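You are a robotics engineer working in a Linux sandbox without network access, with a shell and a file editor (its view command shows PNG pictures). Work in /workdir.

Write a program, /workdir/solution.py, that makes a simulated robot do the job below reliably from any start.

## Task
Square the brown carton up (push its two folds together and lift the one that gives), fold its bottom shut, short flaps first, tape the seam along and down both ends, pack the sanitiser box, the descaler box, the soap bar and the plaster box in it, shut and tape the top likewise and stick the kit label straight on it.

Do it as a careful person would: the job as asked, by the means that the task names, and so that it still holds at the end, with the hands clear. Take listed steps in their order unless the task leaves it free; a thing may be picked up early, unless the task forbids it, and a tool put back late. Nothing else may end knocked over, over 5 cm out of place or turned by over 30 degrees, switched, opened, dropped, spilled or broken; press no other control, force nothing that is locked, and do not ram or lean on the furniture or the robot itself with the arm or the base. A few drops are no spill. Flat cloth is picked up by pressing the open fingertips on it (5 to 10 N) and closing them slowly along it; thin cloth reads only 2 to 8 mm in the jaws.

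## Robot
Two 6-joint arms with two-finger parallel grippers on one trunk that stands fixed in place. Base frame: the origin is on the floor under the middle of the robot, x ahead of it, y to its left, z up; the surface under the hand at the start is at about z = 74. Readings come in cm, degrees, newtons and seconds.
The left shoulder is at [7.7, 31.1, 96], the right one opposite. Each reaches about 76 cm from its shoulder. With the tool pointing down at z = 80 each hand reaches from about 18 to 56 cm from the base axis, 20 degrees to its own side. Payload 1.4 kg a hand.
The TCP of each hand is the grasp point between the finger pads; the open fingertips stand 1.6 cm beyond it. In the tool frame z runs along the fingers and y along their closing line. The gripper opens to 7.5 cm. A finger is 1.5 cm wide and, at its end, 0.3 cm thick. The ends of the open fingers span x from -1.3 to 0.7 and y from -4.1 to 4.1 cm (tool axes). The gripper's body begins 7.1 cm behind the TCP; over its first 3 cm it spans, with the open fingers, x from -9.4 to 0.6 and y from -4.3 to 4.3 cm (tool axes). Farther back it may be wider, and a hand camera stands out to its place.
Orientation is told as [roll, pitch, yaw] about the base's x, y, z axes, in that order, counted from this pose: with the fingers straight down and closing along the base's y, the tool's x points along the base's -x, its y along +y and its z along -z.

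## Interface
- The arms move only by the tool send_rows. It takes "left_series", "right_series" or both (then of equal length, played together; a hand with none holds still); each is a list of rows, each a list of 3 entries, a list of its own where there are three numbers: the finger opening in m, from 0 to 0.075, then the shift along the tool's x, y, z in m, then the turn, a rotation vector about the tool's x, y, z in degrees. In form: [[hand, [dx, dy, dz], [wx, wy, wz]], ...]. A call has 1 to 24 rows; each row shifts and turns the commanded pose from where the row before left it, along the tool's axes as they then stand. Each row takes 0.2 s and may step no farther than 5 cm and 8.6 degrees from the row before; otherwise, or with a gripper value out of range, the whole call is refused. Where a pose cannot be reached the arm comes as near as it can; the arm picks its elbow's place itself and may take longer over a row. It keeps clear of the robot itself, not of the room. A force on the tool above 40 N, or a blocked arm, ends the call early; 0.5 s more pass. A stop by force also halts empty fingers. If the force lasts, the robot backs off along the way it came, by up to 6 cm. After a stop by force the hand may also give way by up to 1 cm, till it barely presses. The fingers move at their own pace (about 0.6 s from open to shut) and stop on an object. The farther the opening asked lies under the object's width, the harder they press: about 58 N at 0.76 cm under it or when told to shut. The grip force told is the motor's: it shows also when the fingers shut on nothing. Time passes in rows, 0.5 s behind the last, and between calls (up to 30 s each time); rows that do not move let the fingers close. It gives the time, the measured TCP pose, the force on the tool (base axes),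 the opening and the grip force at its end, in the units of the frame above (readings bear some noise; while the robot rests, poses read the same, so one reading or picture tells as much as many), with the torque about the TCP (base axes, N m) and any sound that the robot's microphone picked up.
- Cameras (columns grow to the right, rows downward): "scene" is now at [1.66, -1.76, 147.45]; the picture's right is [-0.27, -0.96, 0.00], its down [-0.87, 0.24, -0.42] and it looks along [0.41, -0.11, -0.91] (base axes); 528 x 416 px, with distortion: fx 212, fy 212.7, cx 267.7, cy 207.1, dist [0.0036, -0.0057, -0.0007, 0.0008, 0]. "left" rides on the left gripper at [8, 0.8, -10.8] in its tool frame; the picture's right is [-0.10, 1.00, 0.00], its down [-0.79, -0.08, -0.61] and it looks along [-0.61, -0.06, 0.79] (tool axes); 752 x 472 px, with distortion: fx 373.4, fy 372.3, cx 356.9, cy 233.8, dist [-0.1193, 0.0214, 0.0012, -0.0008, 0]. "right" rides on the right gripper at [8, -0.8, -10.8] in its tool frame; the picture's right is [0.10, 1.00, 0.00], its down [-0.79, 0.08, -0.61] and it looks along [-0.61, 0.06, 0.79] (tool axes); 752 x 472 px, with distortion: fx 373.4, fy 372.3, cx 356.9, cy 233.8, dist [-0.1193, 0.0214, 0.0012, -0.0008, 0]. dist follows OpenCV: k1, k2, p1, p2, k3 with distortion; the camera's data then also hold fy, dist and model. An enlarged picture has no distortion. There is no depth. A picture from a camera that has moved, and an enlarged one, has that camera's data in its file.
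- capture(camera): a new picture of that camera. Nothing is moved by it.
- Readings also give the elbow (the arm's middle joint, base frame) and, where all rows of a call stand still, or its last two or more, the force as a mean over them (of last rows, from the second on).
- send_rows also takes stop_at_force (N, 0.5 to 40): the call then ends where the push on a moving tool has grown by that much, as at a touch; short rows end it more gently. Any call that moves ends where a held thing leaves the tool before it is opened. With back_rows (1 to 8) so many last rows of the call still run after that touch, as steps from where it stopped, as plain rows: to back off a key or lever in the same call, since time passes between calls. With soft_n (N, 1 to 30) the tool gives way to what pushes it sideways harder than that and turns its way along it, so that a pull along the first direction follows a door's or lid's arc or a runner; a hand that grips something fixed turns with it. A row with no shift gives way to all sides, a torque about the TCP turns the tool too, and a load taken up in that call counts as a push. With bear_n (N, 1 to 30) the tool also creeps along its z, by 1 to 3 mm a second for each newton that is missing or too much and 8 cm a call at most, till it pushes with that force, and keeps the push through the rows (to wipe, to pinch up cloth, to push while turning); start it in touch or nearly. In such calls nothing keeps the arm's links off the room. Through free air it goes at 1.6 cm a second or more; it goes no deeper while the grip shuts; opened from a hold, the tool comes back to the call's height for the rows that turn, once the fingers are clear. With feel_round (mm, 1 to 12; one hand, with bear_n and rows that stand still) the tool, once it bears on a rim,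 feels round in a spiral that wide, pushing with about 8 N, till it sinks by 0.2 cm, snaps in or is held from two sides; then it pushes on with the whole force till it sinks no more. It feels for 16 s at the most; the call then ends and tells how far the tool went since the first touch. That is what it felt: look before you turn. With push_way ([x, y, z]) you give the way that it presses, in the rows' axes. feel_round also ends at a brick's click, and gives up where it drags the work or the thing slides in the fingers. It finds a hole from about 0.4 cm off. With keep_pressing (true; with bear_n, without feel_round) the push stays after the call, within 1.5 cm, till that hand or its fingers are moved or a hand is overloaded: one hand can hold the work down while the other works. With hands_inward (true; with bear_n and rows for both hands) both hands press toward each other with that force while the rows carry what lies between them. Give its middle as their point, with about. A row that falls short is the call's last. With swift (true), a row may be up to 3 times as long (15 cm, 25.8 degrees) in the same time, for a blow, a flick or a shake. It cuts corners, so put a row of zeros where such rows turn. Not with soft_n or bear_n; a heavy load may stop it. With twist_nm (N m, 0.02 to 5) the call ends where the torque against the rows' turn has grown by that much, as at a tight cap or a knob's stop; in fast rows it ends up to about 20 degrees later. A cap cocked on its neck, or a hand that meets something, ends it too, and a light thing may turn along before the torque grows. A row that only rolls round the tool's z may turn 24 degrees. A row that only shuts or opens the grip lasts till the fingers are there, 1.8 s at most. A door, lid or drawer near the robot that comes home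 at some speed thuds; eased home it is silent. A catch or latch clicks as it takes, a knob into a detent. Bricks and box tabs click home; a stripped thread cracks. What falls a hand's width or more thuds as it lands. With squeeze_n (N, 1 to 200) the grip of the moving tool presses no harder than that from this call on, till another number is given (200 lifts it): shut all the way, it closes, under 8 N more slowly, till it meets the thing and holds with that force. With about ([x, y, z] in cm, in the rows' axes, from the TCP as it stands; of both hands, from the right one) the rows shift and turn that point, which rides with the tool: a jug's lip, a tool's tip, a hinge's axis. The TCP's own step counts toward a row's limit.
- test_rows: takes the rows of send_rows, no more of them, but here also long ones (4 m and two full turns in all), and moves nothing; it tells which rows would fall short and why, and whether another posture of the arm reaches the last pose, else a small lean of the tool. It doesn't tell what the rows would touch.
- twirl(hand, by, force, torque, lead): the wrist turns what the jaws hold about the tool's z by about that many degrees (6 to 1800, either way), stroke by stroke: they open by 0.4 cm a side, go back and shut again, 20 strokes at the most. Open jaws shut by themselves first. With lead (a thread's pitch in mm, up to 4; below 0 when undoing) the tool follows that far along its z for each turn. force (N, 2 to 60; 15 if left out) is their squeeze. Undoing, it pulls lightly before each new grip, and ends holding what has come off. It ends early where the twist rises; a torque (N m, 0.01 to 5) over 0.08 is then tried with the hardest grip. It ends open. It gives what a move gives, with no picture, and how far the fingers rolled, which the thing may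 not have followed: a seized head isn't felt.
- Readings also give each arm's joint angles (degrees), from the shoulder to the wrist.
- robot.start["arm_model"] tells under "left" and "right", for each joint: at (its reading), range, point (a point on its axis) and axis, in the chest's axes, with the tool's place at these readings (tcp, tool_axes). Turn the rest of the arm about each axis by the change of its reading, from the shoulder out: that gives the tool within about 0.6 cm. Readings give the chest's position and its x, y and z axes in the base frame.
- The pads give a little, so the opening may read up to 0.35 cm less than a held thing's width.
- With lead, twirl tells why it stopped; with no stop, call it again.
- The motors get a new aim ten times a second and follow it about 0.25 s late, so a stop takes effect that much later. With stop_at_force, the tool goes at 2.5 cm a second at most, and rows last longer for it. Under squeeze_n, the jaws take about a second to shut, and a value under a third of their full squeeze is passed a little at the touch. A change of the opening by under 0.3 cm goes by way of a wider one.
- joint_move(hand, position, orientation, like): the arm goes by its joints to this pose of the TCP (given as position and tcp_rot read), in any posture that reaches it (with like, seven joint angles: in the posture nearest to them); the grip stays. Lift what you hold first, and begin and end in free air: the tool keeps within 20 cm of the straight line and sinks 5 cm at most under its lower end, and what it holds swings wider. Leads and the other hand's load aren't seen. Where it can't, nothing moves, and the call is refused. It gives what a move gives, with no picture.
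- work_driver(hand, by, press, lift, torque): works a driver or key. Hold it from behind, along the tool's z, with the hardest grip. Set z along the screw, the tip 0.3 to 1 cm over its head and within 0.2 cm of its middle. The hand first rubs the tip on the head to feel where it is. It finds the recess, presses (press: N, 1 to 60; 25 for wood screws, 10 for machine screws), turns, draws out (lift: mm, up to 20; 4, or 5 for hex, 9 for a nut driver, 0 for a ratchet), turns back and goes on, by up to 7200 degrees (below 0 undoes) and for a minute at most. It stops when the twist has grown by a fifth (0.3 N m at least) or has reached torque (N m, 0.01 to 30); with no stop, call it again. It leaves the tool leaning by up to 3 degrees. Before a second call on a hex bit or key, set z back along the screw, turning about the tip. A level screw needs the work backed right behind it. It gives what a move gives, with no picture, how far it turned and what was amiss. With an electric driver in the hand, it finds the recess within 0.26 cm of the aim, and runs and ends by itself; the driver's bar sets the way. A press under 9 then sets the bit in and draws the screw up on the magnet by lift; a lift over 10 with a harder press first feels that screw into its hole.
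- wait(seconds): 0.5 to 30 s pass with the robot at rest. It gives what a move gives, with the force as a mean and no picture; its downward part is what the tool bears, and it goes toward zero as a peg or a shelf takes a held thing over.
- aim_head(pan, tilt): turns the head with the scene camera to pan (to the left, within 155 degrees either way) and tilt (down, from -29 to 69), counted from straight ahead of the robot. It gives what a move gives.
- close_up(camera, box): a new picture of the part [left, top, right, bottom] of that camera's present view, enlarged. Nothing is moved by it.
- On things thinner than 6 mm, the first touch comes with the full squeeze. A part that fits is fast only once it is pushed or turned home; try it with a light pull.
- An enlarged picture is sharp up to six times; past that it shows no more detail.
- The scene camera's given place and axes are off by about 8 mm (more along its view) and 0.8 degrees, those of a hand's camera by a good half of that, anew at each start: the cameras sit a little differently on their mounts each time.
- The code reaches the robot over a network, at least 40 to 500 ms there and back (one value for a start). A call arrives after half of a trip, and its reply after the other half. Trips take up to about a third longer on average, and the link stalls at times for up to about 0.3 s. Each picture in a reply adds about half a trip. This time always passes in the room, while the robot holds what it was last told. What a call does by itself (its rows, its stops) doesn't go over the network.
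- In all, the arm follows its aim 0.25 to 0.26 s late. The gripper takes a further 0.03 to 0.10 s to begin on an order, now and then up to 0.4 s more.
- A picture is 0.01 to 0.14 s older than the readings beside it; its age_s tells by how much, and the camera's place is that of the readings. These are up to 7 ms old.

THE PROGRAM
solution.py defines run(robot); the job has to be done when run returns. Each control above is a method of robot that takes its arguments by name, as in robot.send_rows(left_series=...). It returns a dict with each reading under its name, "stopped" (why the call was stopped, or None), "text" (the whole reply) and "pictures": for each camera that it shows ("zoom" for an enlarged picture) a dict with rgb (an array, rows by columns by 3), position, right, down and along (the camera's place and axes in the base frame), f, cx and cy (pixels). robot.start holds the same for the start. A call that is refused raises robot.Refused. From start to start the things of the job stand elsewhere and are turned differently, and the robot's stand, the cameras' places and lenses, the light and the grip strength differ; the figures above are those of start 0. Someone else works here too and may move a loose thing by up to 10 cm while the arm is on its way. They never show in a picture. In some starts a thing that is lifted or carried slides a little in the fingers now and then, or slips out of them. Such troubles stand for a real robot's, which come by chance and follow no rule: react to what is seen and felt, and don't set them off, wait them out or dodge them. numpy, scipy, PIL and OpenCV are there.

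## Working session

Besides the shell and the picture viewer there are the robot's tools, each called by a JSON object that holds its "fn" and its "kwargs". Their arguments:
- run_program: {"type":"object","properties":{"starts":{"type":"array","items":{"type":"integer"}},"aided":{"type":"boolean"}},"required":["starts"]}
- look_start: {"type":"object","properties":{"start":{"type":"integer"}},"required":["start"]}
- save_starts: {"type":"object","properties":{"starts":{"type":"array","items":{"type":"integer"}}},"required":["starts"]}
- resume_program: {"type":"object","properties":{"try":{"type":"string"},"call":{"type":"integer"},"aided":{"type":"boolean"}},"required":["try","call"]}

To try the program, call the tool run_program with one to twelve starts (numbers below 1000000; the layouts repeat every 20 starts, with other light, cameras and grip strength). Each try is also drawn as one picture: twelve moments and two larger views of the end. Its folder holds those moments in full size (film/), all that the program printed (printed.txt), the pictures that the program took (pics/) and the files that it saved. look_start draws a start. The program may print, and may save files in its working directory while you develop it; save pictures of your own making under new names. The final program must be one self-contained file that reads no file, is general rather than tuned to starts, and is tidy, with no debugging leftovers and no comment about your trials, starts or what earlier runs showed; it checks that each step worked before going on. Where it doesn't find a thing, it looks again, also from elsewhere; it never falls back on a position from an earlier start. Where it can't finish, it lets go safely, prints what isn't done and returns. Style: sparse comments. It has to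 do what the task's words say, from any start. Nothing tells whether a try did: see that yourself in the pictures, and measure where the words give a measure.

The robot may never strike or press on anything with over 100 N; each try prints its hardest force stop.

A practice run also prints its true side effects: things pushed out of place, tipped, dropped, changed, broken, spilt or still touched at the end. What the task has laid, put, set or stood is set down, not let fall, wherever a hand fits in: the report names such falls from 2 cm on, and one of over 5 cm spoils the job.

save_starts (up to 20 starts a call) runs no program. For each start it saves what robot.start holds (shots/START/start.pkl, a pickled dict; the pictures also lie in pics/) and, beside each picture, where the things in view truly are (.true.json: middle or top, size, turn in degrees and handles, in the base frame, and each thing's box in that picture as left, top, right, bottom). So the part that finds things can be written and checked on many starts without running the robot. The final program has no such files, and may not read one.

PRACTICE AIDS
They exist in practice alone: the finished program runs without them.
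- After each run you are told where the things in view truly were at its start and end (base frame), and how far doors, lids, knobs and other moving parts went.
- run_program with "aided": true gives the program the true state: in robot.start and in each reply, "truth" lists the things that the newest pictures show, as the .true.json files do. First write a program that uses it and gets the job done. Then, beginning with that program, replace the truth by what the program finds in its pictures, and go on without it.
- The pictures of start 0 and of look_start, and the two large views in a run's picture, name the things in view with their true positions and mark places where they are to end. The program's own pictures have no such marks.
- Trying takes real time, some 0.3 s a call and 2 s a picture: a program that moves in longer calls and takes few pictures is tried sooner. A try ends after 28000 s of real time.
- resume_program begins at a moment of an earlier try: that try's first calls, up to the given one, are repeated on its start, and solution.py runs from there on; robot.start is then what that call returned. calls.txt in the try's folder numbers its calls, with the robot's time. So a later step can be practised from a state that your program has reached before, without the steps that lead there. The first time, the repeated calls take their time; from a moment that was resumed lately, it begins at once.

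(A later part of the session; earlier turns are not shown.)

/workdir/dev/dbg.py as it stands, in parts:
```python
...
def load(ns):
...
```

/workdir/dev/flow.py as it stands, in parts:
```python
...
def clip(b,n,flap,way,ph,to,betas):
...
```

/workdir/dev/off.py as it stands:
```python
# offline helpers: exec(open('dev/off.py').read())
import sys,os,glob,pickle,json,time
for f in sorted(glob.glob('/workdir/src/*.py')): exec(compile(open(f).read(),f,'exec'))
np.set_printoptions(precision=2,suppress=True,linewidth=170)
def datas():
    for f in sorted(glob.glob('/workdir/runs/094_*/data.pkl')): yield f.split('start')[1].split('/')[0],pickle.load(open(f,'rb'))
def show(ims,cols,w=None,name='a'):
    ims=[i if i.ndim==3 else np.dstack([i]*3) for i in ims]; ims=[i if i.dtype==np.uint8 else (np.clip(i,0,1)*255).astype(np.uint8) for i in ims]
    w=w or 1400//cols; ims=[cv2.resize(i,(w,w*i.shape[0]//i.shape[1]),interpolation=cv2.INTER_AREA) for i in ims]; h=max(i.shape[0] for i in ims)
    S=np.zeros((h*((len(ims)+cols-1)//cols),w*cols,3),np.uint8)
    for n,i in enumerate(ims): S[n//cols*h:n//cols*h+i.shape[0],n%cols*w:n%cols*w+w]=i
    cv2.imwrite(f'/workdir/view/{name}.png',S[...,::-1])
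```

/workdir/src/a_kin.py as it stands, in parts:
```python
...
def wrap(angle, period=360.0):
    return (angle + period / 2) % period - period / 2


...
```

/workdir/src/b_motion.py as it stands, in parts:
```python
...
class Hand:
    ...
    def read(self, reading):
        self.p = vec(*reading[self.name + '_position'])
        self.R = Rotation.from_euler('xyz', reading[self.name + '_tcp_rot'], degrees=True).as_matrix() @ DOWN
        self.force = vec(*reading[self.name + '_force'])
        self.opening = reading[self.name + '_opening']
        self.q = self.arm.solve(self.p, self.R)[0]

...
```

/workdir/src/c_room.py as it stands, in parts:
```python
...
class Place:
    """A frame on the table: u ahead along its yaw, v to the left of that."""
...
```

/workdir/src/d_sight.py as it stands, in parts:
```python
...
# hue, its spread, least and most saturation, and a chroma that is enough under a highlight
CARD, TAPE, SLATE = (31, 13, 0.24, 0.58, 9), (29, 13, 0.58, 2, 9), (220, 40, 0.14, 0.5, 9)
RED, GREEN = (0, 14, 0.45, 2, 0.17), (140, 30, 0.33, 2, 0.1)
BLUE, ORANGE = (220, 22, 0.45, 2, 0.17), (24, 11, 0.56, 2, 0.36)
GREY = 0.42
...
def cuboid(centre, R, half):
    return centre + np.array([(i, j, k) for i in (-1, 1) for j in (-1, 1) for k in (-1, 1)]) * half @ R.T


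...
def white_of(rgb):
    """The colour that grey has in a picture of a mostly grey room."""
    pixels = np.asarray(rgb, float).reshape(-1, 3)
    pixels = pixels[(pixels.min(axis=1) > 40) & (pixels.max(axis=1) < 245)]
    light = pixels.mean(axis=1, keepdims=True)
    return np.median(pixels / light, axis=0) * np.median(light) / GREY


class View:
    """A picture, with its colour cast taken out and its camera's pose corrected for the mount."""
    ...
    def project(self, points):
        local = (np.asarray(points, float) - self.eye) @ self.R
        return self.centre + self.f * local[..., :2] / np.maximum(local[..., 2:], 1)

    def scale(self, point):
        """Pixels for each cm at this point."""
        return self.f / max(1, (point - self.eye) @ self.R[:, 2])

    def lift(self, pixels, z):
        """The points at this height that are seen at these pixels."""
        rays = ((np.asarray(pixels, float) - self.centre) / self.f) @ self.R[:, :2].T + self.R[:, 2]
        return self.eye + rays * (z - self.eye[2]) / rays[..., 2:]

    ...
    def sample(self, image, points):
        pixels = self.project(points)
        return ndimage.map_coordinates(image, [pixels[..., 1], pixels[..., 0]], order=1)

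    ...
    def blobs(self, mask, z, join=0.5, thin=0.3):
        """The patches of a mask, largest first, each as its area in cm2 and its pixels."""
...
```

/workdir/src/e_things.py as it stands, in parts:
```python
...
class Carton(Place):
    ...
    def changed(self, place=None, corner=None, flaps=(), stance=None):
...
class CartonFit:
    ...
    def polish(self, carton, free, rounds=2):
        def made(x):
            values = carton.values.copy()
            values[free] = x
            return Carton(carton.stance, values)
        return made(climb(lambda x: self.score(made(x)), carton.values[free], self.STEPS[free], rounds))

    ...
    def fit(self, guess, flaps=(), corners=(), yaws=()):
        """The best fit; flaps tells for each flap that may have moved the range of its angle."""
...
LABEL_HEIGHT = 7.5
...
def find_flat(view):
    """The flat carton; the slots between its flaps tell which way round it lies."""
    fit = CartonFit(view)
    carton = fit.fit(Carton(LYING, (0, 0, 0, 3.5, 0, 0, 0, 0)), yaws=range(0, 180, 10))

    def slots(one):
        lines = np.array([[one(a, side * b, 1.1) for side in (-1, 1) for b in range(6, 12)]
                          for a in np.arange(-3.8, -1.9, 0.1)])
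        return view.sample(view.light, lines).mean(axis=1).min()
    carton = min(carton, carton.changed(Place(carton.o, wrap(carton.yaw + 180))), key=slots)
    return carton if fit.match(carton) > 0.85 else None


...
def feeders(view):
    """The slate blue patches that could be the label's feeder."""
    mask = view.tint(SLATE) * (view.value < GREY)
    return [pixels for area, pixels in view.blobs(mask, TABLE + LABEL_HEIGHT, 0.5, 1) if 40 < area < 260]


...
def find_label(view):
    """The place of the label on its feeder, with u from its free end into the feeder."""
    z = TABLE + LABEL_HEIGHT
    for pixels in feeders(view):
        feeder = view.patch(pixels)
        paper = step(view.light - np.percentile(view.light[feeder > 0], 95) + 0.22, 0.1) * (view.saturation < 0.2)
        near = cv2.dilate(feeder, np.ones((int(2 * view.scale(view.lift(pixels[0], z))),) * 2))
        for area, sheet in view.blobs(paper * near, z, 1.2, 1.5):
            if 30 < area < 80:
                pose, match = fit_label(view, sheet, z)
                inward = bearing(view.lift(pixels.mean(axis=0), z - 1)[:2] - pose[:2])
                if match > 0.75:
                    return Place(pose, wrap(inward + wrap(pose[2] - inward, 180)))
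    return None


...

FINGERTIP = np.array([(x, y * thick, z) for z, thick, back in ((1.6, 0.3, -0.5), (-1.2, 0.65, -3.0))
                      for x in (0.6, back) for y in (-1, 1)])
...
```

```bash
cd /workdir; sed -i 's/(220, 40, 0.14, 0.5, 9)/(220, 40, 0.075, 0.5, 9)/' src/d_sight.py; sed -i 's/mask = view.tint(SLATE) \* (view.value < GREY)/mask = view.tint(SLATE) * (view.value < 0.38)/' src/e_things.py; rm view/a.png; python3 tools/t1.py | sed 's/np.float64//g'
```

```text
 1 flat -0.1 0.1 feeders 2 lab -0.8 0 0 -2 -0 3 - - - res [ 0  0  2  1 17 -4 -1  0  0  2 -2 -1] edge None leaf (array([ 57., -42.]), 0.0)
   tips l[0.2 0. ] r[-0.5 -0.1] l[ 0.3 -0. ] r[-0.3 -0.3] r[-0.3  0.1]
11 flat 1.3 1.6 feeders 2 lab -0.5 -0 -1 -21 -0 -2 -0 -16 0 res [-2 -1  1  1  0  0  0  0  1  1 -1  0  0  0] edge None leaf (array([ 59., -18.]), 4.0)
   tips l[-0.3  0. ] r[-0.2  0.3] l[ 0.5 -1. ] r[-0.6 -0. ] r[-0.2  0.8]
12 flat 1.3 1.6 feeders 1 lab 0.4 2 - 2 -46 -1 - 2 1 res [-2  0  1  1 12  0 -1 -1  7 -5 -2  0 -2  1] edge ((25.83130402827036), -2.0) leaf (array([ 69., -32.]), 0.0)
   tips l[0.2 0.3] r[0.  0.1] l[-0.1  0.5] r[-0.4 -0. ] r[-0.   0.7]
14 flat 0.3 0.1 feeders 1 lab -1.3 1 1 0 -0 2 1 1 0 res [-4  2  1  0  0 -1  1  0  0  0  0  0 -1  0] edge None leaf (array([ 59., -31.]), 8.0)
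   tips l[0.3 0.3] r[ 0.1 -0.2] l[-0.1  0.5] r[-0.3 -0.4] r[-0.1  0.4]
15 flat 0.3 0.6 feeders 1 lab 0.5 1 1 1 0 0 1 0 0 res [-2  0  1  1  1 -2  0  1  0  0  0  1  0  0] edge ((22.295901207895426), 0.0) leaf (array([ 63., -17.]), -2.0)
   tips l[0.2 0.3] r[ 0.2 -0.3] l[-0.   0.3] r[-0.1 -0.5] r[ 0.2 -0.1]
19 flat -0.1 0.2 feeders 2 lab 0.2 -0 0 -0 -1 -0 -0 0 0 res [-1  0  0  0  1  0  1  0  0  0 -1  0 -1  0] edge None leaf (array([ 61., -14.]), 0.0)
   tips l[0.3 0.3] r[-0.2 -0.2] l[0.  0.4] r[-0.4 -0.5] r[0.1 0. ]
 3 flat 2.1 2.6 feeders 0 lab 0.4 1 -78 1 - 1 - 2 - res [ -2   0   1   1  11   0  15 -11   0   1  -4  -1  -1   0] edge ((31.972347524895966), 0.0) leaf (array([ 75., -25.]), -2.0)
   tips l[-0.1  0.4] r[-0.3 -0.4] l[-0.   0.3] r[-0.1 -0.4] r[-0.5 -0.3]
 5 flat 0.0 -0.0 feeders 1 lab 0.5 -0 0 -0 0 1 0 -0 -0 res [-1  0  1  0  0 -1  0  0  0  0  0  0  0  1] edge None leaf (array([ 56., -26.]), -12.0)
   tips l[0.8 0.3] r[-0.3 -0.2] l[0.1 0.7] r[-0.3 -0.4] r[-0.6  0.2]
 9 flat 1.3 1.2 feeders 1 lab -0.9 -0 - -1 - 1 - 0 - res [-1  0  1  1  0 -1  0 -1  1  0  0  1 -1  1] edge ((32.648170640071356), 0.0) leaf (array([ 69., -25.]), 0.0)
   tips l[0.1 0.3] r[ 0.4 -0.2] l[-0.1  0.3] r[-0.1 -0.4] r[ 0.6 -0.1]
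```

```bash
cd /workdir; python3 - <<'EOF'
exec(open('/workdir/tools/t1.py').read().split('OUT={}')[0])
ims=[]; M=pickle.load(open('dev/mounts.pkl','rb'))
for k,D in datas():
    w=white_of(D['scene']['rgb'])
    if k in('1','3','12'):
        v=View(D['label'],white=w); im=(np.clip(v.rgb,0,1)*255).astype(np.uint8); l=find_label(v)
        for px in feeders(v): cv2.polylines(im,[cv2.convexHull(px.astype(np.int32))],True,(255,255,0),2)
        cv2.polylines(im,[cv2.convexHull(v.project(l(0,0,7.5)+LABEL@l.R.T).astype(np.int32))],True,(255,0,255),2); ims.append(im)
    if k=='1':
        v=View(D['table'],M[k],w); x0,y0,x1,y1=v.box(cuboid(vec(27,-4,76),np.eye(3),vec(14,12,0))); last=v.rgb[y0:y1,x0:x1]
        for p in (22.5,-.3,77.6),(22.5,.8,77.6),(22.5,-1.4,77.6),(22.5,-7.5,77.8),(22.5,-9.8,77.8): print([round(float(v.sample(im,np.array([p]))[0]),2) for im in (v.hue,v.saturation,v.value)])
show(ims+[last],4,330)
EOF
```

```text
[259.01, 0.06, 0.78]
[93.38, 0.02, 0.8]
[229.43, 0.21, 0.71]
[22.09, 0.11, 0.97]
[41.27, 0.25, 0.95]
```

View /workdir/view/a.png

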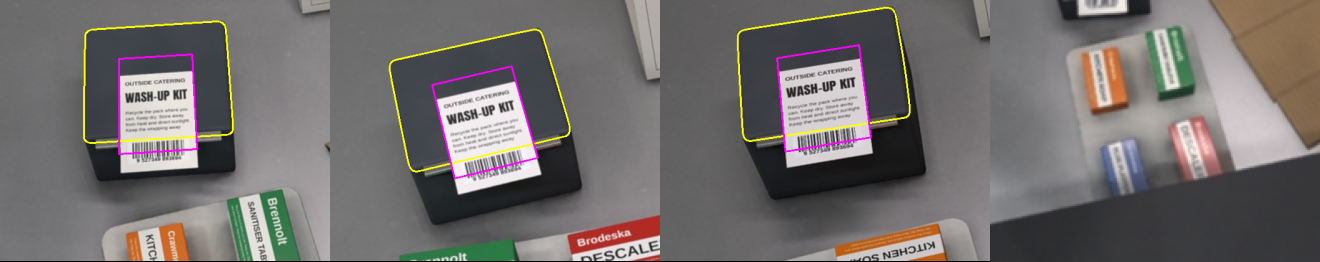

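```bash
cd /workdir; python3 - <<'EOF'
s=open('src/d_sight.py').read()
s=s.replace("(0, 14, 0.45, 2, 0.17)","(0, 14, 0.45, 2, 0.13)").replace("(220, 22, 0.45, 2, 0.17)","(222, 22, 0.45, 2, 0.12)")
open('src/d_sight.py','w').write(s)
s=open('src/e_things.py').read()
s=s.replace("np.ones((int(2 * view.scale(view.lift(pixels[0], z))),) * 2)","np.ones((int(6 * view.scale(view.lift(pixels[0], z))),) * 2)")
s=s.replace("""    carton = min(carton, carton.changed(Place(carton.o, wrap(carton.yaw + 180))), key=slots)
""","""    carton = fit.polish(min(carton, carton.changed(Place(carton.o, wrap(carton.yaw + 180))), key=slots), [0, 1, 2])
""")
s=s.replace("((1.6, 0.3, -0.5), (-1.2, 0.65, -3.0))","((1.3, 0.3, -0.5), (-1.4, 0.65, -3.0))")
s=s.replace("view.blobs(mask, TABLE + LABEL_HEIGHT, 0.5, 1) if 40 < area < 260","view.blobs(mask, TABLE + LABEL_HEIGHT, 0.8, 0.8) if 30 < area < 260")
open('src/e_things.py','w').write(s)
EOF
python3 tools/t1.py | sed 's/np.float64//g; s/edge.*//'; python3 - <<'EOF'
exec(open('/workdir/tools/t1.py').read().split('OUT={}')[0])
ims=[]; M=pickle.load(open('dev/mounts.pkl','rb'))
for k,D in datas():
    v=View(D['scene'],M[k],white_of(D['scene']['rgb'])); xs,ys=np.mgrid[90:30:-.4,-40:-110:-.4]
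    px=v.project(np.dstack([xs,ys,xs*0+74])).astype(np.float32); im=cv2.remap(v.rgb*2,px[...,0],px[...,1],cv2.INTER_LINEAR); im[:5,::25]=1,1,0
    ims.append(im)
show(ims,5,220)
EOF
```

```text
 1 flat -0.9 -0.7 feeders 2 lab -0.9 0 0 -0 -0 3 - 1 - res [ 0  0  1  0  1 -2 -1  0  1  2 -1 -1 -2  1] 
   tips l[ 0.2 -0.3] r[-0.8  0.2] l[ 0.3 -0.4] r[-0.4 -0.1] r[-0.4  0.4]
11 flat 0.0 -0.1 feeders 2 lab -0.5 -0 -1 -22 -0 -2 -0 -24 0 res [ 0  0  0  0  0 -1  0  0  1  1 -1 -1  0  0] 
   tips l[-0.4 -0.2] r[-0.4  0.5] l[ 0.4 -1.3] r[-0.8  0.2] r[-0.3  1.1]
12 flat -0.5 -0.3 feeders 1 lab 0.3 2 - 1 -43 -1 - 1 1 res [-1  1  1  0  0  0  1  0  7 -4 -1  1 -1  0] 
   tips l[0.2 0.2] r[-0.2  0.3] l[-0.1  0.3] r[-0.4  0.1] r[-0.1  0.8]
14 flat -0.4 -0.4 feeders 1 lab -1.3 1 1 1 1 2 1 -0 -0 res [-2  1  1  0  0 -2  1  0  0  0  0  0  0  0] 
   tips l[0.1 0.1] r[0. 0.] l[-0.3  0.3] r[-0.3 -0.3] r[-0.1  0.6]
15 flat 0.3 0.6 feeders 1 lab 0.4 1 1 -0 0 0 1 0 0 res [-2  0  1  0  1 -1  0  1  0  0  0  1  0 -1] 
   tips l[0. 0.] r[0.1 0. ] l[-0.1  0.1] r[-0.1 -0.3] r[0.2 0.2]
19 flat -0.1 0.2 feeders 2 lab -0.0 -0 0 -1 0 -0 -0 -0 0 res [-1  0  0  0  1  0  1  0  0  0 -1  0 -1  0] 
   tips l[0.2 0.1] r[-0.3  0.1] l[-0.1  0.2] r[-0.4 -0.2] r[0.1 0.3]
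 3 flat -0.2 0.2 feeders 0 lab 0.2 1 -78 -0 - 1 - 1 - res [ -1   1   1   0  -1   0  15 -11   1   1  -3  -1   0   1] 
   tips l[-0.3  0.1] r[-0.5 -0.1] l[-0.1  0. ] r[-0.3 -0.2] r[-0.6 -0. ]
 5 flat -0.9 -1.2 feeders 1 lab 0.7 -0 0 -1 0 1 0 0 -0 res [-1  2  1 -1  0 -1  0  0  1  0  0  0  0  0] 
   tips l[0.7 0.1] r[-0.4  0.1] l[-0.   0.4] r[-0.4 -0.2] r[-0.6  0.4]
 9 flat -0.3 0.0 feeders 1 lab -0.9 -0 - 0 - 1 - 2 -47 res [-1  0  0  0  0  0  0 -1  1  1 -1  1 10 -2] 
   tips l[-0.1  0.1] r[0.2 0.1] l[-0.2  0.2] r[-0.2 -0.1] r[0.5 0.2]
```

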